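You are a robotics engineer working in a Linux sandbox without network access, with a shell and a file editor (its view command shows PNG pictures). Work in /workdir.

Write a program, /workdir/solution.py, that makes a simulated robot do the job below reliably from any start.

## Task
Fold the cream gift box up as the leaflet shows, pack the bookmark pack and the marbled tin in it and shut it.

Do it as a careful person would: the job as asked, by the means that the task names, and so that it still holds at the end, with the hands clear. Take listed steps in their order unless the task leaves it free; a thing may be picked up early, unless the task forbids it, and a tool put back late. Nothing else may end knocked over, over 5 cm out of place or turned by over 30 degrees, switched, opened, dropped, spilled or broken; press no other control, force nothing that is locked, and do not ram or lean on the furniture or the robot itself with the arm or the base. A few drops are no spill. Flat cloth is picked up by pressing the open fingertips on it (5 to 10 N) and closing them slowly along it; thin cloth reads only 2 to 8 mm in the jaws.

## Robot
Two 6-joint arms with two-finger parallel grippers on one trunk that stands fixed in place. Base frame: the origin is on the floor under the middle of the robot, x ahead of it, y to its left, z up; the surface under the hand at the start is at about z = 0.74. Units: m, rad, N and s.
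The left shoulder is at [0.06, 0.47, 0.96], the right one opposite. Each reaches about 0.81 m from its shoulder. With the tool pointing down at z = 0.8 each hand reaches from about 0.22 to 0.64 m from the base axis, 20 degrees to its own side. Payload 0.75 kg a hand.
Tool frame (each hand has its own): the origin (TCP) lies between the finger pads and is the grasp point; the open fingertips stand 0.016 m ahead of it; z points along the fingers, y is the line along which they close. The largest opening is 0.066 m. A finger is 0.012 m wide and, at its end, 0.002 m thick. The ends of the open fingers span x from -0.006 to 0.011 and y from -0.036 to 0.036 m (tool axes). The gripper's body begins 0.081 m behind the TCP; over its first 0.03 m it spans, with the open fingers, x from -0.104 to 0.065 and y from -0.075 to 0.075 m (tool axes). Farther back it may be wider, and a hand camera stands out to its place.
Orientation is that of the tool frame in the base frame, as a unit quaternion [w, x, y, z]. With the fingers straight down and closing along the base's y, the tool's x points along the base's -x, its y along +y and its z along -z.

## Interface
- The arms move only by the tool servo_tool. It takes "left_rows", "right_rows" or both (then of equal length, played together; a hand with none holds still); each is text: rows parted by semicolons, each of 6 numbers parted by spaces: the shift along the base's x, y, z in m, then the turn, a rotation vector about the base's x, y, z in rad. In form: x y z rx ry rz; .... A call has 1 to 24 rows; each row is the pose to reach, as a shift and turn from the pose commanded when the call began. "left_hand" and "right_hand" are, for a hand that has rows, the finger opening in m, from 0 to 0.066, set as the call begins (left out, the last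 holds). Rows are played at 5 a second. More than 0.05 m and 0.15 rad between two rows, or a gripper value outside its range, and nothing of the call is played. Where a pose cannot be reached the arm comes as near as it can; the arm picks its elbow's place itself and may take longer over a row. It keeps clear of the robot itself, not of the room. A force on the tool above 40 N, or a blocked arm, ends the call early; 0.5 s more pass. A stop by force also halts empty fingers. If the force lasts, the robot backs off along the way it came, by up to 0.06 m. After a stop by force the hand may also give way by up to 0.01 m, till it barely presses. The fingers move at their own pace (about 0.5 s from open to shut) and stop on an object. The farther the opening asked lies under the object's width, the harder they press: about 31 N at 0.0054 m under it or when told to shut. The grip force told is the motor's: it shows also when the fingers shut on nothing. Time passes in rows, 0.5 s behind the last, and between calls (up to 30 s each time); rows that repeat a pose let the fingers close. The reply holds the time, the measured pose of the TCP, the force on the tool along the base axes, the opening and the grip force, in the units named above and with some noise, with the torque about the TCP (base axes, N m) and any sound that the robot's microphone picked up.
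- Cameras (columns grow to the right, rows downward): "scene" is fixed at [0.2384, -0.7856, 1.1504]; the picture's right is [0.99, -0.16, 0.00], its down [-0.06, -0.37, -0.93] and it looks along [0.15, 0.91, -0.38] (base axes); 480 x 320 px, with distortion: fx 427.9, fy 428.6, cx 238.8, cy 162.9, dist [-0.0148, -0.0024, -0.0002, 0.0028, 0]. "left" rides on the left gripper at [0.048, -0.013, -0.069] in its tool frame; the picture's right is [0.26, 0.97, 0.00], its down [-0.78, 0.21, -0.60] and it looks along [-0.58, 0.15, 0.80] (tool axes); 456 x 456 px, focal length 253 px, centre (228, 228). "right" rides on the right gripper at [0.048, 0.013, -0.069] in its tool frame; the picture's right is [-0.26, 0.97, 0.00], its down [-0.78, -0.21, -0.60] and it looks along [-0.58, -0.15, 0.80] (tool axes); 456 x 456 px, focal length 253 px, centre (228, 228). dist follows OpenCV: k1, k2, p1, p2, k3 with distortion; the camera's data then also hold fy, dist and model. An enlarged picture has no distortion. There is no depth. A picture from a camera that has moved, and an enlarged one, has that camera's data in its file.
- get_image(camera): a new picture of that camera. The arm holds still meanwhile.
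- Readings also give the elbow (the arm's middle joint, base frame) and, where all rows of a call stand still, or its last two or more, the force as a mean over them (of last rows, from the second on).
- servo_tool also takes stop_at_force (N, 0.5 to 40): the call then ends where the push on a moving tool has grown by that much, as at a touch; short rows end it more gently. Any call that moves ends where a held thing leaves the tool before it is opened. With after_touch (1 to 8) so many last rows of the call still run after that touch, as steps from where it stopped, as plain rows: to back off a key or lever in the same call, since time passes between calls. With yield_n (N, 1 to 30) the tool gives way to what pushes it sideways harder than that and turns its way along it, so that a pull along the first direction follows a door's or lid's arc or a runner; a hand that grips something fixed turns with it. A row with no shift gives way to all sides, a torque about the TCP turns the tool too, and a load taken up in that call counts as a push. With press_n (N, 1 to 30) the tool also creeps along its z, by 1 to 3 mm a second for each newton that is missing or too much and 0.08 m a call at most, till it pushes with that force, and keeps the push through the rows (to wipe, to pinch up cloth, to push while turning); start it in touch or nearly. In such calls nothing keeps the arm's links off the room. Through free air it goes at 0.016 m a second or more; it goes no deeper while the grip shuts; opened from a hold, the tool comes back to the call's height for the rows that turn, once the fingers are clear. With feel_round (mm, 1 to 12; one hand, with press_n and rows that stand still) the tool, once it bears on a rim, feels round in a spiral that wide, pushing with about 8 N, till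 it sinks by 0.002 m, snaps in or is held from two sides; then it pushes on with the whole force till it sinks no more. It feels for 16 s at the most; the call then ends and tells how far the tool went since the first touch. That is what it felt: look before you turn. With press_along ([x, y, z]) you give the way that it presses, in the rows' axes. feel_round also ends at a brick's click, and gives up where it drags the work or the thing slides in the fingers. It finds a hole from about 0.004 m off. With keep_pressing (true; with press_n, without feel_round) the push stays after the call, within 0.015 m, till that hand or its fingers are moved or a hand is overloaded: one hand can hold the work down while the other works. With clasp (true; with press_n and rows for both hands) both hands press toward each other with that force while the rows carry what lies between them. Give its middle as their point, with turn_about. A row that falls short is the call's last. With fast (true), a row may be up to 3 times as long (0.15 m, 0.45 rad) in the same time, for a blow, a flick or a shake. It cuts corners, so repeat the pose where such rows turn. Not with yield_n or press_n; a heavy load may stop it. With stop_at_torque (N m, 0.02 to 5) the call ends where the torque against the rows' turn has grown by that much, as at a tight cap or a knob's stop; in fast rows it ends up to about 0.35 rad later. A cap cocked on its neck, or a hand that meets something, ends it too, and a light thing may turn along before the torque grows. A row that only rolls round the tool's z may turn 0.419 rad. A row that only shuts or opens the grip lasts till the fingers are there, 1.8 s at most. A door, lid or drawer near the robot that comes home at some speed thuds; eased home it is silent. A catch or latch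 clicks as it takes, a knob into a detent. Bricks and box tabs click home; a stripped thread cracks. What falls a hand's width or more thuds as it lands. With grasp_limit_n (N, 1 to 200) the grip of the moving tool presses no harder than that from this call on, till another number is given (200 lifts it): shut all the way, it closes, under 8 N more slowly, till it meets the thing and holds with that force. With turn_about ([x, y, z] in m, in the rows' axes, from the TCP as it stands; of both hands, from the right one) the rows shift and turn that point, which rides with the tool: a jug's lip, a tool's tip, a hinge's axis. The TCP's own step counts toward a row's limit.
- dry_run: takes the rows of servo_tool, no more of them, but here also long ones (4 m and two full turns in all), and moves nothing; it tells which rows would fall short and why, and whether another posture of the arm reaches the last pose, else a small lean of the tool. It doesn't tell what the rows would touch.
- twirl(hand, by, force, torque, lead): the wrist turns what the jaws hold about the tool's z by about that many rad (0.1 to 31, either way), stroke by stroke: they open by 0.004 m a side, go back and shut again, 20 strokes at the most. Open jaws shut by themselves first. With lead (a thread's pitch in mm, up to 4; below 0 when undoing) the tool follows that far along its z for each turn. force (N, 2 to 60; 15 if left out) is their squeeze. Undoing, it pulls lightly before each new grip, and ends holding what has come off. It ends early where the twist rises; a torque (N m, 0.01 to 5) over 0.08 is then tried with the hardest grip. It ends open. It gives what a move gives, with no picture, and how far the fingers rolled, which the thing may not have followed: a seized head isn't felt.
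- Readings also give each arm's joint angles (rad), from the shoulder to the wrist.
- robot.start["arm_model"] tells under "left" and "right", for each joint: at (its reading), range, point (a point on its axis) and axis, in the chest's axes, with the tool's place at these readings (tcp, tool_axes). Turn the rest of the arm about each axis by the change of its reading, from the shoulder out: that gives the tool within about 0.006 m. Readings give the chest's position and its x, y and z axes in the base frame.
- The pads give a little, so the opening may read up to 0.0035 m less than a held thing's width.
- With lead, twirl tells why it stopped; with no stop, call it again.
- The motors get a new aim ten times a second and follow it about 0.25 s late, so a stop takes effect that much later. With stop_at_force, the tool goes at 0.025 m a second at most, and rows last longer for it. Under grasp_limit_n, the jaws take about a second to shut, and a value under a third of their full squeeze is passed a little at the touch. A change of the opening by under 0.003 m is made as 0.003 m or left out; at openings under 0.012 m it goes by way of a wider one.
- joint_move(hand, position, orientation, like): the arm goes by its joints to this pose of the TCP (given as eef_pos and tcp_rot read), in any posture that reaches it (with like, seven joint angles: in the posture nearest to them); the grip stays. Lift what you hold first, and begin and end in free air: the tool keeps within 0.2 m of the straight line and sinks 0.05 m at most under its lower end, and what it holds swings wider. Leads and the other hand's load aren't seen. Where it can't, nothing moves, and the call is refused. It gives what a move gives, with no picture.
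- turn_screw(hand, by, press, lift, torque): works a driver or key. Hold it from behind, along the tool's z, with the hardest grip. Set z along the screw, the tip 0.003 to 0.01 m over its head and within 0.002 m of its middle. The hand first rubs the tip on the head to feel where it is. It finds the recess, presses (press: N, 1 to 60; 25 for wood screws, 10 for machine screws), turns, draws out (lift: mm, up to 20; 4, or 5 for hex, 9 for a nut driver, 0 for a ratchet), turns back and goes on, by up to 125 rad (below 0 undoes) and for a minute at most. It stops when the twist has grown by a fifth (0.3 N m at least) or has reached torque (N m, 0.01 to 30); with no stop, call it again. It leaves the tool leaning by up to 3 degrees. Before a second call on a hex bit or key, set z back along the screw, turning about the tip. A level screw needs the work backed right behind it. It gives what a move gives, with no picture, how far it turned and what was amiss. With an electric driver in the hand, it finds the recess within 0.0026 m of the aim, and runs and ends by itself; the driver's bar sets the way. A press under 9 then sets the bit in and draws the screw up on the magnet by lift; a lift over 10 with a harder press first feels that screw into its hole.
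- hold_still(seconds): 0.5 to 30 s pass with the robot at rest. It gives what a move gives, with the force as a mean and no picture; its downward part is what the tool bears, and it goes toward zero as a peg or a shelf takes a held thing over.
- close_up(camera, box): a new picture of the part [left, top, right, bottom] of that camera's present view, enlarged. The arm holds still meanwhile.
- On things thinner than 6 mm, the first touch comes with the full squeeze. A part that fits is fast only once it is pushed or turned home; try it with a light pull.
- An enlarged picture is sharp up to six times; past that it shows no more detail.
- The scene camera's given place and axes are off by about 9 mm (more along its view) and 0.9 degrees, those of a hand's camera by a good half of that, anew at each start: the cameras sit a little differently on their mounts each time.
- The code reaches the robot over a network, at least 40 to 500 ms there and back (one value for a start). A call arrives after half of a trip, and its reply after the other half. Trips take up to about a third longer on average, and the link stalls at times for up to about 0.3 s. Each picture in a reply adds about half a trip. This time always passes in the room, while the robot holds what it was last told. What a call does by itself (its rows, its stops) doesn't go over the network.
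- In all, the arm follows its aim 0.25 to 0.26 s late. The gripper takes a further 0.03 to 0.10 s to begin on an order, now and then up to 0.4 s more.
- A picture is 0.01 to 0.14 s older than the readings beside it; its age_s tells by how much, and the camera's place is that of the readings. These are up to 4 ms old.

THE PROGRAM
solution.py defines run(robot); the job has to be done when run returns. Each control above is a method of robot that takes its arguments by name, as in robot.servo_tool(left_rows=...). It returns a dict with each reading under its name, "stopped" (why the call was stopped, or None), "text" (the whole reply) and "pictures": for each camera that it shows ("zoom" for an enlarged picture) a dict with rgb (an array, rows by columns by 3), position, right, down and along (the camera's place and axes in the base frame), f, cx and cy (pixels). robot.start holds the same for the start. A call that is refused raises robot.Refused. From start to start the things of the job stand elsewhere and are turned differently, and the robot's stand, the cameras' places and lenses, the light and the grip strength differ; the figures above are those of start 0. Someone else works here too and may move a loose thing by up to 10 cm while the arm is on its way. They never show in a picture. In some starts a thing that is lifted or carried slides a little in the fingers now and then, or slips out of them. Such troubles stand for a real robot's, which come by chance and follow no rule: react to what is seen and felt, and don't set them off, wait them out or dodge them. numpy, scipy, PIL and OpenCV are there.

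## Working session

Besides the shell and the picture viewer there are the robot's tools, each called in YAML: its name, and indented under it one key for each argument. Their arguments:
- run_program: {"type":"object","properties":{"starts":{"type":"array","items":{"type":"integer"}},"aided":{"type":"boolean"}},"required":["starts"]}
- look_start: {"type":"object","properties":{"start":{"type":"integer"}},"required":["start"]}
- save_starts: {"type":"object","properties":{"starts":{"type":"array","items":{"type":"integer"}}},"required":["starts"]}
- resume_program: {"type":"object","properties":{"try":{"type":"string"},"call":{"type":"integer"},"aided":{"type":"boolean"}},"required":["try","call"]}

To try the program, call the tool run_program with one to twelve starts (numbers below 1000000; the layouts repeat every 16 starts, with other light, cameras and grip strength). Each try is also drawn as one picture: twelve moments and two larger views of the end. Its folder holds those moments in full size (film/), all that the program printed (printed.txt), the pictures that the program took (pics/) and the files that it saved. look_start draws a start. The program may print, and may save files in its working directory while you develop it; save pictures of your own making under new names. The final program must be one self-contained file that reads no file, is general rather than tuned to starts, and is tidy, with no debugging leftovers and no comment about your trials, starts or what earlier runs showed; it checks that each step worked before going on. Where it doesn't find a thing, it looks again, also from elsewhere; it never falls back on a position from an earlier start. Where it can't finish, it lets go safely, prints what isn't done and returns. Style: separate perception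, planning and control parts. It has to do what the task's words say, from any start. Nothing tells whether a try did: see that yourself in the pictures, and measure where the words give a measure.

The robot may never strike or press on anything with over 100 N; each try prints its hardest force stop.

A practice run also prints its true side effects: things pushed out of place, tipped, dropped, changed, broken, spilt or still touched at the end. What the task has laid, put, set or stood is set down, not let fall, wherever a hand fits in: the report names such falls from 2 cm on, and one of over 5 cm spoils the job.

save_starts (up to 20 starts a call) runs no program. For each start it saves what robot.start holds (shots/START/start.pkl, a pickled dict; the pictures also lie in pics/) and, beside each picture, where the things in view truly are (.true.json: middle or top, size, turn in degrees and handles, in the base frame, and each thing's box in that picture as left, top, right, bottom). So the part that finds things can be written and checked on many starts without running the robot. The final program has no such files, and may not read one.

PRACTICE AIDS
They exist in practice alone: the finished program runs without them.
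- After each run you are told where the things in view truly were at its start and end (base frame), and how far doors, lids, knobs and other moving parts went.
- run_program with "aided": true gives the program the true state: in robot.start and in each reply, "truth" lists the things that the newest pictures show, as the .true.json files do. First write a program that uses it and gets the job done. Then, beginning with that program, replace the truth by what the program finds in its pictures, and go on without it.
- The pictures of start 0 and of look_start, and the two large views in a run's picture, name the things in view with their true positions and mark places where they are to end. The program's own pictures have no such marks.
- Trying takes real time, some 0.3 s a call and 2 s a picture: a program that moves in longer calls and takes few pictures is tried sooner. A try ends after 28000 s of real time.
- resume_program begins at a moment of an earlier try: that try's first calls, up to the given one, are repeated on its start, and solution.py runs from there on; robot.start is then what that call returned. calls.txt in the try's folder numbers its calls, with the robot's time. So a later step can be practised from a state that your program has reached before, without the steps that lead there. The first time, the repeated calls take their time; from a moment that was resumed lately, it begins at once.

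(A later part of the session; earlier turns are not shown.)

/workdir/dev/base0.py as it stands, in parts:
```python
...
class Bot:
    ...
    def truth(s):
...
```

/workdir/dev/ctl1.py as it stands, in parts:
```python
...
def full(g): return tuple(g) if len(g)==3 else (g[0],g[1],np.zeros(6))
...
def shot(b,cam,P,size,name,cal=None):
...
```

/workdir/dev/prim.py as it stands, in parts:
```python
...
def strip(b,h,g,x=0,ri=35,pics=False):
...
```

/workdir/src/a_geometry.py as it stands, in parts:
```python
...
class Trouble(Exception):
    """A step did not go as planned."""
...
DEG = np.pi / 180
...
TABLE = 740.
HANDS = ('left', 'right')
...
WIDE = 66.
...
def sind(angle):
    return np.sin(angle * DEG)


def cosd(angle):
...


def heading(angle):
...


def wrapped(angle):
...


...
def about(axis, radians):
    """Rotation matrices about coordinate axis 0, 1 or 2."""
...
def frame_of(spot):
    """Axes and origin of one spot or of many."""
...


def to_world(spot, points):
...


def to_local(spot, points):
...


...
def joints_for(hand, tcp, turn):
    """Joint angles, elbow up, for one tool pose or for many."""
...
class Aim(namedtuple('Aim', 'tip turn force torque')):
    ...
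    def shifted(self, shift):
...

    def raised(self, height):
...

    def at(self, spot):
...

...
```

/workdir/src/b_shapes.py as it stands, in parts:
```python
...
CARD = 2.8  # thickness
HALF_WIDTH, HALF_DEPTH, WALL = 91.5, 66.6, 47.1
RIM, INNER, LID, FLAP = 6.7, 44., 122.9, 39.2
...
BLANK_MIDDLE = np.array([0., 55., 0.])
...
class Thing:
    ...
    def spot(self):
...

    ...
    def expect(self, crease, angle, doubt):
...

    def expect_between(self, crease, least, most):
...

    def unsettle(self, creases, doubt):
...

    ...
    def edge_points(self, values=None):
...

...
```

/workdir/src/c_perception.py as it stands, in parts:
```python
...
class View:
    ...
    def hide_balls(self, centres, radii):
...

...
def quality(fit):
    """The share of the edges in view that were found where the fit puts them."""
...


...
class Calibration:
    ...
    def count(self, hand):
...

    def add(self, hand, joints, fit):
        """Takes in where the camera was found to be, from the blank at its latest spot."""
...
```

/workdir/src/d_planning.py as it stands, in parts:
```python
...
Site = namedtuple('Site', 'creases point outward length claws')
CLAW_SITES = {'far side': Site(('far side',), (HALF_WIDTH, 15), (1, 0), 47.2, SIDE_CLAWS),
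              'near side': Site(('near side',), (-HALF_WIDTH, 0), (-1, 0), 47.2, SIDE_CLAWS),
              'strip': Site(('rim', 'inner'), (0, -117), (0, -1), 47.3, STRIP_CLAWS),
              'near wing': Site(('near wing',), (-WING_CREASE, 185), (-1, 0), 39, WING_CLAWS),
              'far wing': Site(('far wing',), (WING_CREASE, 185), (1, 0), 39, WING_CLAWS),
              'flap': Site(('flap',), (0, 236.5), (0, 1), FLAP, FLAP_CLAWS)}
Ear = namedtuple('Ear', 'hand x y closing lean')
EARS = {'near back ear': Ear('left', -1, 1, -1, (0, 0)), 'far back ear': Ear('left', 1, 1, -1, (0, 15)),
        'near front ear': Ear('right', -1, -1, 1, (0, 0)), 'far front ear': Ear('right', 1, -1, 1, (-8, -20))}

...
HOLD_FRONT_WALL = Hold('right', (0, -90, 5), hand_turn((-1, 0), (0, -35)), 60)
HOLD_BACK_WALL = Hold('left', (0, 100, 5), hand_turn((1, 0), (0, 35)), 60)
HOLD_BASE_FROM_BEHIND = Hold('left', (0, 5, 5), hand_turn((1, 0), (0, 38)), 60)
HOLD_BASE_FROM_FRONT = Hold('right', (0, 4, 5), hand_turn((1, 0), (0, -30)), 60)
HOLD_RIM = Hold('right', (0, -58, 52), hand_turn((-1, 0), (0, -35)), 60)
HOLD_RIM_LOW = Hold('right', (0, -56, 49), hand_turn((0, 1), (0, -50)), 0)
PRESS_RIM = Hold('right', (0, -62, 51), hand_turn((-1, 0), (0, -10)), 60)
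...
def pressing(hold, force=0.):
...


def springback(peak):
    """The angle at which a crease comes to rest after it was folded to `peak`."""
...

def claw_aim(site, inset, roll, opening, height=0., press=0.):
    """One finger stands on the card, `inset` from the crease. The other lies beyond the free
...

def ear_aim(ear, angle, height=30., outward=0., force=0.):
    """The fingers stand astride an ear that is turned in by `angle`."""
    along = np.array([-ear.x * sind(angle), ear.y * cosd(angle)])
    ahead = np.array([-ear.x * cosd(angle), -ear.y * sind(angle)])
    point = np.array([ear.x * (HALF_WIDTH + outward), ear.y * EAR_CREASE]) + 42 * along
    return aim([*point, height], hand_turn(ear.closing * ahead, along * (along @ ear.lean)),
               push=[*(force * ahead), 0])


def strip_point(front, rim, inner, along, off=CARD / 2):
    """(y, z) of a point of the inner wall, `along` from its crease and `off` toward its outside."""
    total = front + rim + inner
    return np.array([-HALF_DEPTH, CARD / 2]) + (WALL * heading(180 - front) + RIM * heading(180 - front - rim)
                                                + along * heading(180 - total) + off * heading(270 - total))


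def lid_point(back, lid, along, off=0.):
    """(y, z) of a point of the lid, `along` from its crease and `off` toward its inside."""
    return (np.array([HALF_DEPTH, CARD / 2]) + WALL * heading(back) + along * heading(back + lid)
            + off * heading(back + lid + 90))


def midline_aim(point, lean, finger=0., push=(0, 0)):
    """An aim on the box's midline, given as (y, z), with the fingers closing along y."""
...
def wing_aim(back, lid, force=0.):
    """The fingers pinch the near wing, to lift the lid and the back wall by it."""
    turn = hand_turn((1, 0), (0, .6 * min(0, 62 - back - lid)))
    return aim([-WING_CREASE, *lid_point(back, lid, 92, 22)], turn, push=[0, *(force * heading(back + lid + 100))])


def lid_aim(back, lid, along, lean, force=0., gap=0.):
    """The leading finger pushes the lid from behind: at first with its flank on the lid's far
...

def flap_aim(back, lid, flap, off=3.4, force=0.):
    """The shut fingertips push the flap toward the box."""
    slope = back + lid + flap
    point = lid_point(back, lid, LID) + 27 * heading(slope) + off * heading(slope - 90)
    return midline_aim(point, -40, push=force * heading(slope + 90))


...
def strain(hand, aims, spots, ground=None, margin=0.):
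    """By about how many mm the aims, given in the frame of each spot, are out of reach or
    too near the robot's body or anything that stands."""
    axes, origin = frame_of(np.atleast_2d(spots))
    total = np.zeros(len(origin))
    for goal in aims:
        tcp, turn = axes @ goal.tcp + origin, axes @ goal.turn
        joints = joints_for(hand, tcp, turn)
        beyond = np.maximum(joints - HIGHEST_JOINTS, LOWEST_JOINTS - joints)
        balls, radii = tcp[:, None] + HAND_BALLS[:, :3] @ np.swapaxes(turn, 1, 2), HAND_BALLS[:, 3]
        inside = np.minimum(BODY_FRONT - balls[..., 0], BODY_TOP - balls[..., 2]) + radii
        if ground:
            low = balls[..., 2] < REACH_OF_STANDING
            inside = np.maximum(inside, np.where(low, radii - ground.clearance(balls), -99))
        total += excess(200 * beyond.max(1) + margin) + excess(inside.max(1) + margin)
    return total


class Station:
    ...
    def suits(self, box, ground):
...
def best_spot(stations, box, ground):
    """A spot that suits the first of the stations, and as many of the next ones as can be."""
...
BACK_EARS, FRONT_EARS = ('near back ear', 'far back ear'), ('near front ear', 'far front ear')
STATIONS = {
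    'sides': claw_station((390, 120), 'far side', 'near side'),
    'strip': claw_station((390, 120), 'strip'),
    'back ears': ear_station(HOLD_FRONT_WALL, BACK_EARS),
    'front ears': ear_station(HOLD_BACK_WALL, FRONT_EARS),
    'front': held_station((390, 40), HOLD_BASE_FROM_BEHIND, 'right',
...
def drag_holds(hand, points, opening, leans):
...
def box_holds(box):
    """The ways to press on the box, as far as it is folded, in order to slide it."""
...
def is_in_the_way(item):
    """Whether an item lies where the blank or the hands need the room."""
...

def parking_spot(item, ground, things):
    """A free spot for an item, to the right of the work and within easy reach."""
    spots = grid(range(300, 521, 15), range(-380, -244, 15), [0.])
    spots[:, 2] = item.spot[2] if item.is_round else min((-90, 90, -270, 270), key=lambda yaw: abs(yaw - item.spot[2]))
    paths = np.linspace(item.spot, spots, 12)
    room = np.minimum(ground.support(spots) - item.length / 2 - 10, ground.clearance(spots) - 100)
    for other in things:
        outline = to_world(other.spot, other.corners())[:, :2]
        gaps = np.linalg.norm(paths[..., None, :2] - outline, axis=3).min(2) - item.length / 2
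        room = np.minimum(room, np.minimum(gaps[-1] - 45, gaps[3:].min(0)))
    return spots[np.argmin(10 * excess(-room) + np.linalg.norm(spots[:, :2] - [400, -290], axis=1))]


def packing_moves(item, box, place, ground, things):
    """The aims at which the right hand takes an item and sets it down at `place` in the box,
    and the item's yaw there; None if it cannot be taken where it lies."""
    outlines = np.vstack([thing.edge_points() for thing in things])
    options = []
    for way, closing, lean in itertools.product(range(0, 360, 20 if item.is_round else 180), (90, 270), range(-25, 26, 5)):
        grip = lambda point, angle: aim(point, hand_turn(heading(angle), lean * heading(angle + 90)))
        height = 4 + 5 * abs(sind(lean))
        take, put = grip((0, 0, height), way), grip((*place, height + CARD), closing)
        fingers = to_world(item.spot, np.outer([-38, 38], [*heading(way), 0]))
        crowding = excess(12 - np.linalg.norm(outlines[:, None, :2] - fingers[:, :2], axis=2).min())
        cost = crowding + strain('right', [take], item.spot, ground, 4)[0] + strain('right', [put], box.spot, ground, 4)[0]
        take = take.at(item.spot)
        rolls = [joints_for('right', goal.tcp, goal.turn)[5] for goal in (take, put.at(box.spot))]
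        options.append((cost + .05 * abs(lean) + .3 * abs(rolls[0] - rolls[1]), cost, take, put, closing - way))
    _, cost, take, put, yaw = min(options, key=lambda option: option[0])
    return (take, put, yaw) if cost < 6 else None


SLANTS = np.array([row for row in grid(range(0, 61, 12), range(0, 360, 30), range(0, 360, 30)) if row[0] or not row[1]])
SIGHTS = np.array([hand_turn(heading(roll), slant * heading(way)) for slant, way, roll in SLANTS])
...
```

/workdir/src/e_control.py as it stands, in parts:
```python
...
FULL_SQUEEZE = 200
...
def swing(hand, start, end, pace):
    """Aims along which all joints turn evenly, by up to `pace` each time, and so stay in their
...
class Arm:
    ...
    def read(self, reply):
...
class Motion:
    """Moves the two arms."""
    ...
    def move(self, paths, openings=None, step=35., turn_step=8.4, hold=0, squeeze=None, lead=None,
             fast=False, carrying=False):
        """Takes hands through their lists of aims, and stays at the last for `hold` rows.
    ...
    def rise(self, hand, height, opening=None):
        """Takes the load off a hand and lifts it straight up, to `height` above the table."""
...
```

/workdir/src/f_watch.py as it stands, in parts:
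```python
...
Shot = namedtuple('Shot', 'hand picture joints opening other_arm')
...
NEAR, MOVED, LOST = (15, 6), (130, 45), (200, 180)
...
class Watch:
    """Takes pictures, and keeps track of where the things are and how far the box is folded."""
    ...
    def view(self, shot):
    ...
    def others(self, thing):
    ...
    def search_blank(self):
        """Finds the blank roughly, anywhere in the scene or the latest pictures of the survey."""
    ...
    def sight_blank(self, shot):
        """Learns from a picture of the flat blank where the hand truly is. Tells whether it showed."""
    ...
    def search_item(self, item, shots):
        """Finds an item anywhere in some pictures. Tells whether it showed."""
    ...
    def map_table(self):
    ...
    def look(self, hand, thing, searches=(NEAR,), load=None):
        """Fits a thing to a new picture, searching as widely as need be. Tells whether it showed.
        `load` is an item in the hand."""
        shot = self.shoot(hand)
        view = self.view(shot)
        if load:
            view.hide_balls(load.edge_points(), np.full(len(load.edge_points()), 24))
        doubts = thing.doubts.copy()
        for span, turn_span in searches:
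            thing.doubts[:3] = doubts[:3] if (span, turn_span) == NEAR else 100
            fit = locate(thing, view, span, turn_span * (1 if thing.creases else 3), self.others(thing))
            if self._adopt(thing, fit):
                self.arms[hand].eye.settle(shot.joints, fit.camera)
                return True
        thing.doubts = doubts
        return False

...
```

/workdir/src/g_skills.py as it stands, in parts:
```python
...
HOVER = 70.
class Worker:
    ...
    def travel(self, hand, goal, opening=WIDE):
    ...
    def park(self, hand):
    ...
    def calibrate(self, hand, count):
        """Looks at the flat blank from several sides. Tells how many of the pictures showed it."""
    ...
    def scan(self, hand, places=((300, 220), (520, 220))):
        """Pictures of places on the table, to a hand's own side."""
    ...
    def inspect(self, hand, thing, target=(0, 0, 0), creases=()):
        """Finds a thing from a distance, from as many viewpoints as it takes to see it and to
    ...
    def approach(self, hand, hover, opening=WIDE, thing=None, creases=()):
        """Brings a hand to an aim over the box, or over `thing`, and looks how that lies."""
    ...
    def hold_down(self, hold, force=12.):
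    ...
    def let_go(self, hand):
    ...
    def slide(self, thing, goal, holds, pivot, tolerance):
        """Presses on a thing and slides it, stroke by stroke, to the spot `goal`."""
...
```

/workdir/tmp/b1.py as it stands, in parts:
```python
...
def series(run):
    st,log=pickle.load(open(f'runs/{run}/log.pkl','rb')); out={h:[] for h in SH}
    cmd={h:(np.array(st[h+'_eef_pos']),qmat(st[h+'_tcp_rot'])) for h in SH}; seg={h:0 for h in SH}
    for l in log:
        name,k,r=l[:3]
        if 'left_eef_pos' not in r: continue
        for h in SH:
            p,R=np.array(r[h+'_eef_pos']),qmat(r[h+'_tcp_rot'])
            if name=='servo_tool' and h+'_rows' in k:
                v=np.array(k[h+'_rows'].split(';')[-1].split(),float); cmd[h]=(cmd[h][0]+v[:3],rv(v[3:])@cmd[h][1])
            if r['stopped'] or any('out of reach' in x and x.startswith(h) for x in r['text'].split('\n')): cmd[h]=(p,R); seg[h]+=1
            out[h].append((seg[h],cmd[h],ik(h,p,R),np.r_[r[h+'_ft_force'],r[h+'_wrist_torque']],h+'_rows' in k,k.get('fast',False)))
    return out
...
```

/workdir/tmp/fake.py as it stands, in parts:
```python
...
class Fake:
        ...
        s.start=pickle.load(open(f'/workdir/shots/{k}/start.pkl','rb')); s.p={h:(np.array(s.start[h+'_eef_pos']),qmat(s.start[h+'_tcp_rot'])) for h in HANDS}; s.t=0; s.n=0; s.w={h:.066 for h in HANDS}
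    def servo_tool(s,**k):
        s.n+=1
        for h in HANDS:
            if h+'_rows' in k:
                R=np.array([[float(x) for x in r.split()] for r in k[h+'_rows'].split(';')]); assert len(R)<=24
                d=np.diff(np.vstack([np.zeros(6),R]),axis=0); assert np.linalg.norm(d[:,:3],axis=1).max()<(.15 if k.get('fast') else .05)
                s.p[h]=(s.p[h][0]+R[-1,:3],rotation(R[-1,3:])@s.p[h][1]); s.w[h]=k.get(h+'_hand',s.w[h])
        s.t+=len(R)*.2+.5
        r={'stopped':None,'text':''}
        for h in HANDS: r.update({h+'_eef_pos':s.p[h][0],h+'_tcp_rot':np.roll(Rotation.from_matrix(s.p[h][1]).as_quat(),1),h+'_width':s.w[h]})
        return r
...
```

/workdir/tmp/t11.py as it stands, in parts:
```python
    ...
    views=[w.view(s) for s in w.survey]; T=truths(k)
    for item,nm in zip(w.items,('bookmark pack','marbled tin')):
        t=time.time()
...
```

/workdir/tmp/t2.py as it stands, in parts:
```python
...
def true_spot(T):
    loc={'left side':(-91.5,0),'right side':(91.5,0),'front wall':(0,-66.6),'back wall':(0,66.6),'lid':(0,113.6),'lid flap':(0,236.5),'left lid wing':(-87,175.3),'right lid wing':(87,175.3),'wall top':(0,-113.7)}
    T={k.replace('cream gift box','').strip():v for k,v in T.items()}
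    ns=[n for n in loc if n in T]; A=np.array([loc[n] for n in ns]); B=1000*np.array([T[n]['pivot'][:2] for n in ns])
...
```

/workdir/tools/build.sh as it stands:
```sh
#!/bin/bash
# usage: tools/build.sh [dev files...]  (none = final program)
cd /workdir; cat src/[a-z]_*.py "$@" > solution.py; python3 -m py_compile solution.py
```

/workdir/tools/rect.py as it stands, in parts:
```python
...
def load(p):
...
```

```bash
cd /workdir; sed -i '/arm.goal = arm.pose._replace/d' src/g_skills.py
cat > src/h_folding.py <<'EOF'
class Folder(Worker):
    """Folds the box."""

    def fold_up(self, name):
        """Folds a panel up with one hand, in as many goes as it takes to stay up."""
        site = CLAW_SITES[name]
        for go in range(7):
            self.approach('left', claw_aim(site, 14, 0, WIDE, HOVER), creases=site.creases[:1])
            angle = max(0., sum(self.box[crease] for crease in site.creases))
            claw = next((claw for claw in site.claws if angle < claw.below), None)
            if claw is None:
                return
            if go < 6:
                self._claw(site, claw, angle)
        raise Trouble('the %s does not stay up' % name)

    def _claw(self, site, claw, angle, press=17.):
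        """One finger stands on the card. The other closes on the panel's edge, and the hand rolls."""
        reach, height = site.length * heading(angle)
        inset, upright = min(60 - reach, claw.inset), -2.5 * (angle <= 4)
        stance = lambda roll, opening, lift=0., force=0.: claw_aim(site, inset, roll, opening, lift, force)
        trace = lambda aims, opening=None, **settings: self.trace('left', aims, opening, **settings)
        self.box.expect_between(site.creases[0], angle - 4, 104 if claw.pinch else angle + 40)
        self.box.unsettle([name for name, crease in self.box.creases.items() if crease.parent in site.creases], 2.4)
        trace([stance(upright, WIDE, height + 20)])
        trace([stance(upright, WIDE, *stage) for stage in ((10, 0), (6, 0), (0, 0), (0, press / 2), (0, press))], step=20)
        trace([stance(upright, inset + reach, 0, press)], claw.closing, squeeze=12, hold=3)
        standing = self.arms['left'].opening - reach
        rolls = np.linspace(upright, claw.roll, 1 + int(np.ceil((claw.roll - upright) / 8.2)))[1:]
        trace([stance(roll, claw_opening(site.length, height, standing, roll), 0, press) for roll in rolls])
        if claw.pinch:
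            trace([stance(claw.roll, 7, 0, press)], 0, squeeze=22, hold=4 + 5 * claw.pinch)
            trace([stance(claw.roll - 2, 17, 0, 5)], 17, squeeze=FULL_SQUEEZE)
            trace([stance(claw.roll - 8, 27, 0, 4)], 27)
            trace([stance(28, 38, 0, 3), stance(18, 38, 2), stance(10, 38, 8)], 38)
            trace([stance(8, 50, 10), stance(0, 50, site.length + 15)], 50)
        else:
            narrow = self.arms['left'].opening
            wide = np.clip(narrow + 16, 50, WIDE)
            trace([stance(.7 * claw.roll, (narrow + wide) / 2, 1, 3), stance(.5 * claw.roll, wide, 4),
                   stance(.4 * claw.roll, wide, 8), stance(0, wide, .8 * site.length + 20)], wide, squeeze=FULL_SQUEEZE)

    def turn_ears(self, names, hold, peak, enough):
        """Turns ears in, as far as `peak`, till they rest at `enough`. The other hand holds the box."""
        holding = False
        for name in names:
            ear = EARS[name]
            for go in range(4):
                self.approach(ear.hand, ear_aim(ear, self.box[name], HOVER + 5), 40, creases=[name])
                if self.box[name] >= enough:
                    break
                if go == 3:
                    raise Trouble('the %s does not stay in' % name)
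                if not holding:
                    self.hold_down(hold)
                    holding = True
                self._turn_ear(name, peak)
        if holding:
            self.let_go(hold.hand)
            self.park(hold.hand)

    def _turn_ear(self, name, peak, force=1.4):
        ear, start, side = EARS[name], self.box[name], self.box.creases[name].parent
        outward, rest = 30 / np.tan(self.box[side] * DEG), springback(peak) + 6
        trace = lambda aims, opening=None, **settings: self.trace(ear.hand, aims, opening, **settings)
        self.box.expect_between(name, start - 4, rest + 12)
        self.box.unsettle([side], 4)
        trace([ear_aim(ear, start, height, outward + 2) for height in (HOVER + 5, 30)], 30)
        trace([ear_aim(ear, start, 30, outward / 2)], 4, squeeze=25, hold=2)
        trace([ear_aim(ear, angle, 30, outward / 2 * max(0, 1 - angle / 40), force)
               for angle in np.linspace(start, peak - 15, int((peak - start) / 8))[1:]], lead=.8)
        trace([ear_aim(ear, angle, force=force) for angle in (peak - 7, peak)], lead=.8, hold=10)
        trace([ear_aim(ear, rest + (peak - rest) * part, force=force * part) for part in np.linspace(1, 0, 10)[1:]])
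        trace([ear_aim(ear, rest, height, outward / 2) for height in (30, 30, HOVER + 5)], 25, squeeze=FULL_SQUEEZE)

    def roll_front(self):
        """Pushes the front wall up, folds the inner wall over the ears, and pinches its tabs home."""
        box = self.box
        trace = lambda aims, opening=None, **settings: self.trace('right', aims, opening, **settings)
        self.park('left')
        self.approach('right', midline_aim((-150, HOVER + 10), -30), creases=['front'])
        front, rim, inner = (max(0, box[crease]) for crease in FRONT_CREASES)
        under = lambda angle: strip_contact(angle, rim + angle / 3, inner + angle / 4)
        start = np.maximum(under(front), [-999, 3])
        opening = min(20, (start[1] - 3) / sind(40))
        self.travel('right', midline_aim(start + [-18, 35], -40, opening / 2).at(box.spot), opening)
        self.hold_down(HOLD_BASE_FROM_BEHIND)
        for crease in FRONT_CREASES:
            box.expect_between(crease, 0, 100)
        trace([midline_aim(start + [gap, 0], -40, opening / 2) for gap in (-12, 0)]
              + [midline_aim(under(front + angle), -40, opening / 2, 2 * heading(20)) for angle in range(4, 21, 4)], step=12)
        trace([midline_aim(strip_contact(angle, 14 + angle / 15, 10), -40, 22, (1.5, 0)) for angle in range(28, 69, 8)],
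              44, step=16, lead=.8)
        for stage in FOLD_OVER:
            trace([fold_over_aim(*pose) for pose in stage], step=12, lead=.8)
        self.trace('left', [pressing(HOLD_BASE_FROM_BEHIND).shifted(shift) for shift in ((0, 0, 6), (0, 30, 60), (0, 90, 80))])
        for pose in FOLD_DOWN:
            trace([fold_over_aim(*pose)], pose.opening, step=8, turn_step=5.7, lead=.8)
        pinch = lambda lean, force=0.: midline_aim((-58.5, 17), lean, 4.75, (0, -force))
        trace([pinch(3, 3)], 0, step=5, hold=5, lead=0)
        for lean in (-5, 5):
            trace([pinch(lean, 5)], turn_step=3.4, hold=1, lead=0)
        trace([pinch(0)], 24, hold=3)
        self.let_go('right')
        for crease in FRONT_CREASES:
            box.expect(crease, 90, 5)

    def press(self, hold, force, seconds):
        self.hold_down(hold, force / 2)
        self.trace(hold.hand, [pressing(hold, force)], hold=5 * seconds)
        self.let_go(hold.hand)

    def raise_back(self):
        """Lifts the lid by a wing till the back wall stands, so that its crease sets."""
        box = self.box
        trace = lambda aims, opening=None, **settings: self.trace('left', aims, opening, **settings)
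        self.approach('left', wing_aim(box['back'], box['lid']).raised(55), 40)
        back, lid = box['back'], box['lid']
        self.hold_down(HOLD_BASE_FROM_FRONT)
        box.expect_between('back', back - 4, 55)
        box.expect_between('lid', lid - 6, lid + 16)
        trace([wing_aim(back, lid).raised(height) for height in (40, 0)], 30, step=15)
        trace([wing_aim(back, lid)], 0, squeeze=12, hold=5)
        trace([wing_aim(angle, lid + angle / 5, 1) for angle in np.linspace(back, 40, 7)[1:]], lead=.8)
        trace([wing_aim(angle, lid + 8, 1) for angle in np.linspace(40, 80, 7)[1:]], lead=.8, hold=10)
        trace([wing_aim(42 + 38 * part, lid + 2 + 6 * part, part) for part in np.linspace(1, 0, 7)[1:]], lead=0)
        trace([wing_aim(42, lid + 2).raised(height) for height in (0, 0, 50)], 20, squeeze=FULL_SQUEEZE, lead=0)
        self.let_go('right')

    def shut_lid(self):
        """The left hand swings the lid over while the right one holds the box and then tucks the flap in."""
        box = self.box
        left = lambda aims, **settings: self.trace('left', aims, lead=.8, **settings)
        right = lambda aims, **settings: self.trace('right', aims, **settings)
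        self.approach('right', pressing(HOLD_RIM_LOW).raised(45), creases=['back'])
        back, lid, flap = box['back'], box['lid'], box['flap']
        self.travel('left', lid_aim(back, lid, 85, 42, gap=25).at(box.spot), 64)
        self.hold_down(HOLD_RIM_LOW, 13)
        box.expect_between('back', 30, 95)
        box.expect_between('lid', 0, 95)
        left([lid_aim(back, lid, 85, 42, gap=5)]
             + [lid_aim(back + (82 - back) * part, lid + (22 - lid) * part, 85 + 3 * part, 42, 1.2 * part)
                for part in np.linspace(0, 1, 8)])
        left([lid_aim(82 + 8 * min(1, 3 * part), 22 + 28 * part, 88 - 36 * part, 42 - 7 * part, 1.5 + 1.5 * part)
              for part in np.linspace(0, 1, 8)[1:]])
        left([lid_aim(90, angle, along, 35, 3) for angle, along in ((54, 53), (58, 55), (62, 56))])
        right([midline_aim((-55, height), -50) for height in (52, 57)], hold=1)
        right([midline_aim((-100, 62), -50), midline_aim((-110, 120), -45), flap_aim(90, 62, flap, 16)])
        tucking = lambda lid, angle: flap_aim(90, lid, angle, force=(angle - flap) / 14)
        right([tucking(60, angle) for angle in np.linspace(flap, 77, 4)], lead=.8)
        for stage in TUCK_IN:
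            self.motion.move({'left': [lid_aim(90, angle, 55, 35, 3.5).at(box.spot) for angle, _ in stage],
                              'right': [tucking(*angles).at(box.spot) for angles in stage]}, lead=.8)
        left([lid_aim(90, angle, 55, 35, 3.5) for angle in (79, 82)])
        right([midline_aim(point, -40) for point in ((-75, 62), (-110, 80))])
        left([lid_aim(90, angle, 55, 35, 5) for angle in (85, 88, 91)])
        self.trace('left', [lid_aim(90, 90, 55, 35).shifted(shift) for shift in ((0, 0, 10), (0, 20, 40), (0, 40, 90))])
        for crease in ('back', 'lid', 'flap'):
            box.expect(crease, 90, 4)


class Packer(Folder):
    """Puts the items into the box."""

    def find(self, item):
        """Looks where an item was last seen, and then all over the table."""
        try:
            return self.inspect('right', item)
        except Trouble:
            shots = self.scan('right', SEARCH_PLACES)
        if not self.watch.search_item(item, shots):
            raise Trouble('the %s is not to be found' % item.name)
        item.level = CARD * is_in_box(item, self.box)

    def clear_away(self, item):
        holds = drag_holds('right', [(0, 0, item.height + 1)], 24, (0, 20))
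        goal = parking_spot(item, self.watch.ground, self.watch.others(item))
        self.slide(item, goal, holds, np.zeros(3), 25)

    def pack(self, item, place):
        """Takes an item from where it lies and sets it down at `place` in the box."""
        plan = lambda: packing_moves(item, self.box, place, self.watch.ground, self.watch.others(item))
        if plan() is None:
            self.clear_away(item)
        take, put, yaw = plan() or (None,) * 3
        if take is None:
            raise Trouble('the %s cannot be taken where it lies' % item.name)
        self.approach('right', take.raised(HOVER), thing=item)
        self.trace('right', [take.raised(height) for height in (45, 25)], thing=item, lead=.8)
        self.trace('right', [take], thing=item, step=12, lead=0)
        self.trace('right', [take], 0, item, squeeze=16, hold=6, lead=0)
        try:
            self._carry(item, take, put)
        except Trouble:
            self._set_down(item)
            raise
        item.values[:], item.level = [*to_world(self.box.spot, [*place, 0])[0, :2], wrapped(self.box.spot[2] + yaw)], CARD

    def _carry(self, item, take, put, clearance=68.):
        arm = self.arms['right']
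        self._check_grip(item)
        start, end = take.raised(clearance).at(item.spot), put.raised(clearance).at(self.box.spot)
        self.motion.move({'right': [start] + swing('right', start, end, .14)}, step=45, carrying=True)
        self._check_grip(item)
        self.watch.look('right', self.box, (NEAR, MOVED), item)
        self.trace('right', [put.raised(height) for height in (clearance, 35)], lead=.8, carrying=True)
        self.trace('right', [put.raised(12), put], step=12, lead=0, carrying=True)
        self.trace('right', [put, put, put.raised(HOVER + 10)], arm.opening + 12, squeeze=FULL_SQUEEZE, lead=0)

    def _check_grip(self, item):
        if abs(self.arms['right'].opening - item.width) > 6:
            raise Trouble('the %s is not in the hand' % item.name)

    def _set_down(self, item):
        pass


EOF
python3 - <<'EOF'
def sub(path, old, new, count=1):
    s=open(path).read(); assert old in s, (path, old[:60]); open(path,'w').write(s.replace(old,new,count))
d='/workdir/src/d_planning.py'
sub(d,"""def ear_aim(""",'''def claw_opening(length, height, standing, roll):
    """The opening at which a rolled claw holds a panel whose edge began at `height`."""
    return standing * cosd(roll) + np.sqrt(max(length ** 2 - (height + standing * sind(roll)) ** 2, 0))


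def ear_aim(''')
sub(d,"""def lid_point(""",'''def strip_contact(front, rim, inner):
    """(y, z) of the fingertip that pushes the front wall up: at first with its flank under the
    inner wall's edge, later with its tip on that wall."""
    if front + rim + inner < 70:
        return strip_point(front, rim, inner, INNER) - 12 * heading(110) - 3 * heading(20)
    return strip_point(front, rim, inner, 32, 3.4)


# The way of the leading finger as it folds the inner wall over the rim and down inside.
Fold = namedtuple('Fold', 'front rim inner along off lean opening push')
FRONT_CREASES = ('front', 'rim', 'inner')
FOLD_OVER = ([Fold(78, 19, 10, 32, 3.4, 40, 44, (1.5, 0)), Fold(88, 20, 10, 32, 3.4, 40, 44, (1.5, 0))],
             [Fold(88, 30, 14, 32, 3.4, 34, 44, (1.5, -1)), Fold(88, 42, 14, 32, 3.4, 31.6, 44, (1.5, -1))],
             [Fold(86, 56, 17, 32, 3, 27, 44, (1, -3)), Fold(84, 70, 20, 33, 2.5, 22, 44, (0, -4))])
FOLD_DOWN = (Fold(85, 82, 22, 33, 2, 12, 44, (0, -4)), Fold(86, 90, 30, 33, 1.4, 0, 39, (0, -4)),
             Fold(89, 92, 58, 33, 1.4, -3, 27, (0, -3)))


def fold_over_aim(front, rim, inner, along, off, lean, opening, push):
    return midline_aim(strip_point(front, rim, inner, along, off), -lean, opening / 2, push)


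def lid_point(''')
sub(d,'''def flap_aim(''','''# The angles of the lid and of its flap while the flap is tucked in behind the front wall.
TUCK_IN = ([(62, 87), (64, 97), (66, 102)], [(68, 103), (70, 104), (72, 104)], [(74, 102), (76, 100)])


def flap_aim(''')
sub(d,'''    """The aims at which the right hand takes an item and sets it down at `place` in the box,
    and the item's yaw there; None if it cannot be taken where it lies."""''','''    """The aim at which the right hand takes an item, in the item's frame; the one at which it sets
    it down at `place`, in the box's frame; and the item's yaw there. None if it cannot be taken."""''')
sub(d,'''        take = take.at(item.spot)
        rolls = [joints_for('right', goal.tcp, goal.turn)[5] for goal in (take, put.at(box.spot))]
''','''        rolls = [joints_for('right', goal.tcp, goal.turn)[5] for goal in (take.at(item.spot), put.at(box.spot))]
''')
sub(d,"take, put = grip((0, 0, height), way), grip((*place, height + CARD), closing)","take, put = grip((0, 0, height + item.level), way), grip((*place, height + CARD), closing)")
sub(d,'''def parking_spot(''','''def is_in_box(item, box):
    return np.all(abs(to_local(box.spot, to_world(item.spot, [0, 0, 0])[0])[:2]) < [HALF_WIDTH, HALF_DEPTH])


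def parking_spot(''')
sub(d,'''SLANTS = ''','''SEARCH_PLACES = ((300, 220), (520, 220), (420, 380), (420, 20))
SLANTS = ''')
f='/workdir/src/f_watch.py'
sub(f,'''        if load:
            view.hide_balls(load.edge_points(), np.full(len(load.edge_points()), 24))
''','''        if load:
            pose = self.arms[hand].pose
            ends = np.outer(np.linspace(-.5, .5, 5), (load.length - load.width) * pose.turn[:, 0])
            view.hide_balls(pose.tcp + ends, np.full(5, .75 * load.width))
''')
EOF
cat > src/i_job.py <<'EOF'
# ======================================================================================
# The job
# ======================================================================================

class Job(Packer):
    """The steps of the job. Each begins by looking, so that it can be taken again."""

    def steps(self):
        return [('find the things', self.survey),
                ('make room', self.make_room),
                ('lay the blank ready', self.lay_ready),
                ('fold the sides up', self.fold_sides),
                ('crease the inner wall', self.crease_strip),
                ('turn the back ears in', self.turn_back_ears),
                ('turn the front ears in', self.turn_front_ears),
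                ('lock the front wall', self.lock_front),
                ('fold the wings and the flap up', self.fold_lid),
                ('raise the back wall', self.fold_back),
                ('pack the box', self.pack_items),
                ('shut the box', self.shut)]

    def bring(self, name):
        """Slides the box, if need be, to where the next piece of work can be done."""
        ground = self.watch.ground
        stations = list(STATIONS.values())[list(STATIONS).index(name):]
        if not stations[0].suits(self.box, ground):
            self.slide(self.box, best_spot(stations[:4], self.box, ground), box_holds(self.box), BLANK_MIDDLE, 12)

    def survey(self):
        watch = self.watch
        watch.search_blank()
        watch.calibration.spots.append(self.box.spot)
        for hand in HANDS:
            if self.calibrate(hand, 5) < 2:
                raise Trouble('the blank does not show')
            watch.survey += self.scan(hand)
        for item in watch.items:
            if not watch.search_item(item, watch.survey[-8:]):
                self.find(item)
        watch.map_table()

    def make_room(self):
        for item in sorted(self.watch.items, key=lambda item: item.spot[1]):
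            if is_in_the_way(item):
                self.clear_away(item)

    def lay_ready(self):
        self.bring('sides')
        self.watch.calibration.spots.append(self.box.spot)
        for hand in HANDS[::-1]:
            self.calibrate(hand, 3)

    def fold_sides(self):
        self.park('right')
        for name in ('far side', 'near side'):
            self.bring('sides')
            self.fold_up(name)

    def crease_strip(self):
        self.bring('strip')
        self.fold_up('strip')

    def turn_back_ears(self):
        self.bring('back ears')
        self.turn_ears(BACK_EARS, HOLD_FRONT_WALL, 166, 70)

    def turn_front_ears(self):
        self.bring('front ears')
        self.park('left')
        self.turn_ears(FRONT_EARS, HOLD_BACK_WALL, 135, 60)

    def lock_front(self):
        self.bring('front')
        self.roll_front()
        self.press(PRESS_RIM, 20, 5)
        self.inspect('right', self.box, (0, -60, 25), ['front'])
        if self.box['front'] < 84:
            raise Trouble('the front wall stands at %.0f degrees' % self.box['front'])

    def fold_lid(self):
        self.park('right')
        for name in ('near wing', 'far wing', 'flap'):
            self.bring('wings')
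            self.fold_up(name)

    def fold_back(self):
        self.bring('back')
        self.turn_ears(BACK_EARS, HOLD_RIM, 166, 87)
        self.raise_back()
        self.inspect('left', self.box, (0, 80, 25), ['back'])

    def pack_items(self):
        self.bring('pack')
        self.park('left')
        for item, x in zip(self.watch.items, (-28.5, 53.5)):
            self.find(item)
            self.pack(item, (x, 2))
            self.inspect('right', item)

    def shut(self):
        self.bring('shut')
        self.shut_lid()
        self.park('left')
        self.inspect('right', self.box, (0, 0, 40), ['back', 'lid'])

    def recover(self):
        for hand, arm in self.arms.items():
            self.motion.rise(hand, self.floor - TABLE, arm.opening + 12)
        for hand in HANDS:
            self.park(hand)

    def take(self, step, tries=3):
        for left in reversed(range(tries)):
            try:
                return step()
            except Trouble as trouble:
                print('Trouble:', trouble)
                self.recover()
                if not left:
                    raise


def run(robot):
    job = Job(robot)
    steps = job.steps()
    for k, (_, step) in enumerate(steps):
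        try:
            job.take(step)
        except Trouble:
            print('Not done:', ', '.join(name for name, _ in steps[k:]))
            return
    job.recover()
    print('The box is folded, packed and shut.')
EOF
cat > dev/h1.py <<'EOF'


# ---------------- dev harness
import pickle,os,time,traceback,json
exec(open('/workdir/dev/conf.py').read())
NAMES={'front':'front wall','rim':'wall top','inner':'inner wall','back':'back wall','lid':'lid','flap':'lid flap'}
for _a,_b in (('near','left'),('far','right')):
    NAMES.update({_a+' side':_b+' side',_a+' front ear':_b+' front ear',_a+' back ear':_b+' back ear',_a+' wing':_b+' lid wing'})
SHORT={k:''.join(w[0] for w in k.split()) if ' ' in k else k[:2] for k in NAMES}
class H: pass
H.truth={}; H.calls=0; H.time=0; H.looks=0; H.fresh=set()
def log(*a):
    with open('log.txt','a') as f: print(*a,file=f)
def say(*a): print(*a); log(*a)
def note(r):
    if r.get('truth'): H.fresh=set()
    for t in r.get('truth',[]):
        n=t['name'].replace('cream gift box','').strip() or 'box'; H.truth[n]=t; H.fresh.add(n)
    H.time=r.get('time',H.time)
def true_angles(): return {k:H.truth[n]['now'] for k,n in NAMES.items() if n in H.truth}
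def true_spot():
    T=H.truth; loc={'left side':(-91.5,0),'right side':(91.5,0),'front wall':(0,-66.6),'back wall':(0,66.6)}
    ns=[n for n in loc if n in H.fresh]
    if len(ns)<2: return np.full(3,np.nan)
    A=np.array([loc[n] for n in ns]); B=1000*np.array([T[n]['pivot'][:2] for n in ns]); a=A-A.mean(0);bb=B-B.mean(0)
    y=np.arctan2((a[:,0]*bb[:,1]-a[:,1]*bb[:,0]).sum(),(a*bb).sum()); return np.r_[B.mean(0)-about(2,y)[:2,:2]@A.mean(0),y/DEG]
def angles_text(): return ' '.join('%s=%.0f'%(SHORT[k],v) for k,v in true_angles().items() if abs(v)>1.5 and NAMES[k] in H.fresh)
class Pk(pickle.Pickler):
    def persistent_id(s,o):
        if o is H.robot: return 'robot'
        if isinstance(o,type) and globals().get(o.__name__) is o: return o.__name__
class Un(pickle.Unpickler):
    def persistent_load(s,n): return H.robot if n=='robot' else globals()[n]
def dump(o,p):
    with open(p,'wb') as f: Pk(f).dump(o)
_call=Motion.call
def call(self,c,**k):
    H.calls+=1; r=_call(self,c,**k); note(r)
    if c=='servo_tool':
        hs=[h for h in HANDS if h+'_rows' in k]; sp=H.job.box.spot; A=frame_of(sp)[0]
        extra=[l for l in r['text'].split('\n') if 'heard' in l or 'out of reach' in l]
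        log('  %d t%.0f'%(H.calls,H.time),*['%s n%d at %s miss %s w%.1f F%s'%(h[0].upper(),k[h+'_rows'].count(';')+1,to_local(sp,self.arms[h].pose.tip),(self.arms[h].pose.tip-self.arms[h].goal.tip)@A,self.arms[h].opening,np.round(np.array(r[h+'_ft_force'])@A)) for h in hs],'|',angles_text(),*extra)
        if r['stopped']: say('STOP',H.calls,r['stopped'][:150])
        elif any('reach' in l for l in extra): say('REACH',H.calls,extra[-1][:150])
    return r
Motion.call=call
_shoot=Watch.shoot
def shoot(self,hand): H.shot=_shoot(self,hand); return H.shot
Watch.shoot=shoot
_adopt=Watch._adopt
def adopt(self,thing,fit): H.fits.append(fit); return _adopt(self,thing,fit)
Watch._adopt=adopt; H.fits=[]
_look=Watch.look
def look(self,hand,thing,searches=(NEAR,),load=None):
    prior=(thing.values.copy(),thing.doubts.copy()); H.fits=[]; eye=pickle.loads(pickle.dumps((self.arms[hand].eye.errors,self.arms[hand].eye.bias)))
    t0=time.process_time(); ok=_look(self,hand,thing,searches,load); H.looks+=1; f=H.fits[-1]; v=self.view(H.shot)
    dump(dict(rgb=H.shot.picture['rgb'],camera=v.camera,hidden=v.hidden,name=thing.name,prior=prior,fit=f,ok=ok,searches=searches,level=thing.level,others=[(o.name,o.values.copy(),o.level) for o in self.others(thing)],truth=true_angles(),fresh=[k for k in NAMES if NAMES[k] in H.fresh],spot=true_spot()),'look%03d.pkl'%H.calls)
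    s='LOOK %d %s %s ok=%d q=%.2f n=%d tries=%d cpu%.1f spot %s d%s bias %s'%(H.calls,hand[0],thing.name,ok,quality(f),len(f.seen),len(H.fits),time.process_time()-t0,f.values[:3],f.values[:3]-prior[0][:3],self.arms[hand].eye.bias)
    bad=not ok
    if thing.creases:
        e=f.values[:3]-true_spot(); e[2]=wrapped(e[2]); s+=' err %s'%e
        for k,a in true_angles().items():
            i=thing.index[k]
            if NAMES[k] in H.fresh and (abs(a)>1.5 or abs(f.values[i])>1.5):
                s+=' %s=%.0f/%.0f~%.0f'%(SHORT[k],f.values[i],a,f.doubts[i]); bad|=abs(f.values[i]-a)>max(7,3*f.doubts[i]) and k not in('rim','inner')
            if CHEAT and NAMES[k] in H.fresh: thing.expect(k,a,2 if a>3 else .5)
    else:
        t=H.truth.get(thing.name) or H.truth.get('marbled tin'); s+=' true %s %.0f'%(1000*np.array(t['centre']),t['yaw']) if t else ''
    (say if bad and LOUD else log)(s); return ok
Watch.look=look
_sight=Watch.sight_blank
def sight(self,shot):
    ok=_sight(self,shot); log('SIGHT',H.calls,shot.hand[0],ok,self.box.spot,true_spot()); return ok
Watch.sight_blank=sight
def run(robot):
    np.set_printoptions(precision=1,suppress=True,linewidth=250); H.robot=robot; first=0
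    if RESUME:
        with open('/workdir/runs/%s/ck%02d.pkl'%RESUME,'rb') as f: job,H.calls,H.truth=Un(f).load()
        first=RESUME[1]
    else: note(robot.start); job=Job(robot)
    H.job=job; steps=job.steps()
    try:
        for k,(name,step) in enumerate(steps):
            if k<first or k>=UNTIL: continue
            dump((job,H.calls,H.truth),'ck%02d.pkl'%k); log('== STEP',k,name,'call',H.calls); c0=H.calls
            job.take(step,TRIES); say('%d %s @%d-%d t%.0f'%(k,name.split()[-1],c0,H.calls,H.time),job.box.spot,angles_text())
        dump((job,H.calls,H.truth),'ck%02d.pkl'%min(UNTIL,len(steps)))
        if UNTIL>=len(steps): job.recover()
    except Trouble as e: say('FAILED',k,name,'@',H.calls,e,angles_text())
    except Exception: say(traceback.format_exc()[-900:])
EOF
cat > dev/conf.py <<'EOF'
RESUME=None; UNTIL=4; TRIES=1; CHEAT=True; LOUD=True
EOF
tools/build.sh dev/h1.py && cat > tmp/fk2.py <<'EOF'
import sys,os; sys.path.insert(0,'/workdir/tmp')
from fake import *
os.makedirs('/tmp/fk',exist_ok=True); os.chdir('/tmp/fk')
d=pickle.load(open('/workdir/runs/058_start%s/survey.pkl'%sys.argv[1],'rb'))
r=Fake(int(sys.argv[1])); r.start=d['start']; job=Job(r); w=job.watch
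w.search_blank(); w.calibration.spots.append(job.box.spot)
shots=[Shot(*s) for s in d['shots']]; seen=set(); S=[]
for s in shots[2:]:
    key=tuple(s.joints)
    if key not in seen: seen.add(key); S.append(s)
print(len(S))
for i,s in enumerate(S):
    if i%7<5: print(w.sight_blank(s),end=' ')
    else: w.survey.append(s)
for it in w.items: t=time.time(); print(w.search_item(it,w.survey[-8:]),it.spot,time.time()-t)
w.map_table(); print(job.box.spot)
def look(hand,thing,searches=None,load=None):
    thing.doubts[:]=1; return True
w.look=look; w.sight_blank=lambda s:True
oc=Folder._claw
def claw(self,site,c,a):
    oc(self,site,c,a); self.box.expect(site.creases[0],c.below+3,2)
Folder._claw=claw
oe=Folder._turn_ear
def ear(self,n,p): oe(self,n,p); self.box.expect(n,springback(p)+2,2)
Folder._turn_ear=ear
Packer._check_grip=lambda s,i:None
for name,step in job.steps()[1:]:
    t=time.time(); step(); print(name,'t=%.0f n=%d cpu %.1f'%(r.t,r.n,time.time()-t),job.box.spot,[i.spot for i in w.items])
EOF
python3 tmp/fk2.py 12; python3 tmp/fk2.py 7; python3 tmp/fk2.py 10
```

```text
14
True True True True True True True True True True True [ 296.53 -258.13   18.52] 4.166146993637085
True [ 393.43 -250.08   -3.11] 0.2373197078704834
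[386.47  29.63   2.03]
make room t=0 n=0 cpu 0.0 [386.47  29.63   2.03] [array([ 296.53, -258.13,   18.52]), array([ 393.43, -250.08,   -3.11])]
lay the blank ready t=47 n=24 cpu 0.6 [386.25 139.66  -0.16] [array([ 296.53, -258.13,   18.52]), array([ 393.43, -250.08,   -3.11])]
fold the sides up t=124 n=80 cpu 0.2 [386.25 139.66  -0.16] [array([ 296.53, -258.13,   18.52]), array([ 393.43, -250.08,   -3.11])]
crease the inner wall t=136 n=89 cpu 0.0 [386.25 139.66  -0.16] [array([ 296.53, -258.13,   18.52]), array([ 393.43, -250.08,   -3.11])]
turn the back ears in t=182 n=115 cpu 0.1 [386.25 139.66  -0.16] [array([ 296.53, -258.13,   18.52]), array([ 393.43, -250.08,   -3.11])]
turn the front ears in t=239 n=148 cpu 0.5 [390.68  10.35   0.26] [array([ 296.53, -258.13,   18.52]), array([ 393.43, -250.08,   -3.11])]
lock the front wall t=282 n=177 cpu 0.1 [390.68  10.35   0.26] [array([ 296.53, -258.13,   18.52]), array([ 393.43, -250.08,   -3.11])]
fold the wings and the flap up t=360 n=235 cpu 0.2 [390.68  10.35   0.26] [array([ 296.53, -258.13,   18.52]), array([ 393.43, -250.08,   -3.11])]
raise the back wall t=389 n=253 cpu 0.1 [390.68  10.35   0.26] [array([ 296.53, -258.13,   18.52]), array([ 393.43, -250.08,   -3.11])]
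pack the box t=431 n=281 cpu 0.6 [390.68  10.35   0.26] [array([362.17,  12.22,  90.26]), array([444.17,  12.59,  -9.74])]
shut the box t=466 n=305 cpu 0.1 [390.68  10.35   0.26] [array([362.17,  12.22,  90.26]), array([444.17,  12.59,  -9.74])]
14
True True True True True True True True False True True [530.9 -21.5  63.7] 4.105847358703613
True [344.4   88.48  -1.21] 0.26465415954589844
[521.59 283.04 -22.91]
14
True True True True True True True True True True True [ 589.96 -313.21   52.45] 3.831580877304077
True [ 615.13 -212.82    2.49] 0.22237372398376465
[498.22 130.8  163.89]
make room t=0 n=0 cpu 0.0 [498.22 130.8  163.89] [array([ 589.96, -313.21,   52.45]), array([ 615.13, -212.82,    2.49])]
lay the blank ready t=74 n=32 cpu 0.8 [427.86 171.67   0.02] [array([ 589.96, -313.21,   52.45]), array([ 615.13, -212.82,    2.49])]
fold the sides up t=151 n=88 cpu 0.2 [427.86 171.67   0.02] [array([ 589.96, -313.21,   52.45]), array([ 615.13, -212.82,    2.49])]
crease the inner wall t=163 n=97 cpu 0.0 [427.86 171.67   0.02] [array([ 589.96, -313.21,   52.45]), array([ 615.13, -212.82,    2.49])]
turn the back ears in t=220 n=128 cpu 0.6 [389.2   30.27 -10.02] [array([ 589.96, -313.21,   52.45]), array([ 615.13, -212.82,    2.49])]
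turn the front ears in t=270 n=156 cpu 0.1 [389.2   30.27 -10.02] [array([ 589.96, -313.21,   52.45]), array([ 615.13, -212.82,    2.49])]
lock the front wall t=313 n=185 cpu 0.1 [389.2   30.27 -10.02] [array([ 589.96, -313.21,   52.45]), array([ 615.13, -212.82,    2.49])]
fold the wings and the flap up t=391 n=243 cpu 0.2 [389.2   30.27 -10.02] [array([ 589.96, -313.21,   52.45]), array([ 615.13, -212.82,    2.49])]
raise the back wall t=419 n=261 cpu 0.1 [389.2   30.27 -10.02] [array([ 589.96, -313.21,   52.45]), array([ 615.13, -212.82,    2.49])]
pack the box t=471 n=294 cpu 0.8 [398.56   0.41   0.21] [array([370.05,   2.3 ,  90.21]), array([452.05,   2.6 ,  30.21])]
shut the box t=505 n=318 cpu 0.1 [398.56   0.41   0.21] [array([370.05,   2.3 ,  90.21]), array([452.05,   2.6 ,  30.21])]Traceback (most recent call last):
  File "/workdir/tmp/fk2.py", line 29, in <module>
    t=time.time(); step(); print(name,'t=%.0f n=%d cpu %.1f'%(r.t,r.n,time.time()-t),job.box.spot,[i.spot for i in w.items])
                   ~~~~^^
  File "/workdir/src/i_job.py", line 45, in make_room
    self.clear_away(item)
    ~~~~~~~~~~~~~~~^^^^^^
  File "/workdir/src/h_folding.py", line 178, in clear_away
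    self.slide(item, goal, holds, np.zeros(3), 25)
    ~~~~~~~~~~^^^^^^^^^^^^^^^^^^^^^^^^^^^^^^^^^^^^
  File "/workdir/src/g_skills.py", line 94, in slide
    spots = route(thing, goal, pivot, self.watch.ground, self.watch.others(thing))
  File "/workdir/src/d_planning.py", line 258, in route
    return min((spots_of(*option) for option in options), key=cost)
  File "/workdir/src/d_planning.py", line 254, in cost
    room = np.minimum(room, np.linalg.norm(points[..., :2] - other.spot[:2], axis=2) - other.length / 2)
                                                                                       ^^^^^^^^^^^^
AttributeError: 'Thing' object has no attribute 'length'
```

```bash
cd /workdir; sed -i 's/axis=2) - other.length \/ 2)/axis=2) - other.radius)/' src/d_planning.py; python3 tmp/fk2.py 7; tools/build.sh dev/h1.py
```

```text
14
True True True True True True True True False True True [530.9 -21.5  63.7] 4.110532283782959
True [344.4   88.48  -1.21] 0.23645448684692383
[521.59 283.04 -22.91]
make room t=27 n=13 cpu 0.1 [521.59 283.04 -22.91] [array([ 399.85, -288.79,   90.  ]), array([ 505.42, -348.7 ,   -1.21])]
lay the blank ready t=76 n=37 cpu 0.6 [389.22 143.57  -0.19] [array([ 399.85, -288.79,   90.  ]), array([ 505.42, -348.7 ,   -1.21])]
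fold the sides up t=152 n=93 cpu 0.2 [389.22 143.57  -0.19] [array([ 399.85, -288.79,   90.  ]), array([ 505.42, -348.7 ,   -1.21])]
crease the inner wall t=164 n=102 cpu 0.0 [389.22 143.57  -0.19] [array([ 399.85, -288.79,   90.  ]), array([ 505.42, -348.7 ,   -1.21])]
turn the back ears in t=210 n=128 cpu 0.1 [389.22 143.57  -0.19] [array([ 399.85, -288.79,   90.  ]), array([ 505.42, -348.7 ,   -1.21])]
turn the front ears in t=268 n=161 cpu 0.5 [389.33  11.14  -0.13] [array([ 399.85, -288.79,   90.  ]), array([ 505.42, -348.7 ,   -1.21])]
lock the front wall t=310 n=190 cpu 0.1 [389.33  11.14  -0.13] [array([ 399.85, -288.79,   90.  ]), array([ 505.42, -348.7 ,   -1.21])]
fold the wings and the flap up t=389 n=248 cpu 0.2 [389.33  11.14  -0.13] [array([ 399.85, -288.79,   90.  ]), array([ 505.42, -348.7 ,   -1.21])]
raise the back wall t=417 n=266 cpu 0.1 [389.33  11.14  -0.13] [array([ 399.85, -288.79,   90.  ]), array([ 505.42, -348.7 ,   -1.21])]
pack the box t=459 n=294 cpu 0.6 [389.33  11.14  -0.13] [array([360.83,  13.21,  89.87]), array([442.83,  13.02,  29.87])]
shut the box t=493 n=318 cpu 0.1 [389.33  11.14  -0.13] [array([360.83,  13.21,  89.87]), array([442.83,  13.02,  29.87])]
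```

```bash
cd /workdir; echo "RESUME=None; UNTIL=12; TRIES=1; CHEAT=True; LOUD=False" > dev/conf.py; tools/build.sh dev/h1.py
```

```text
(no output)
```

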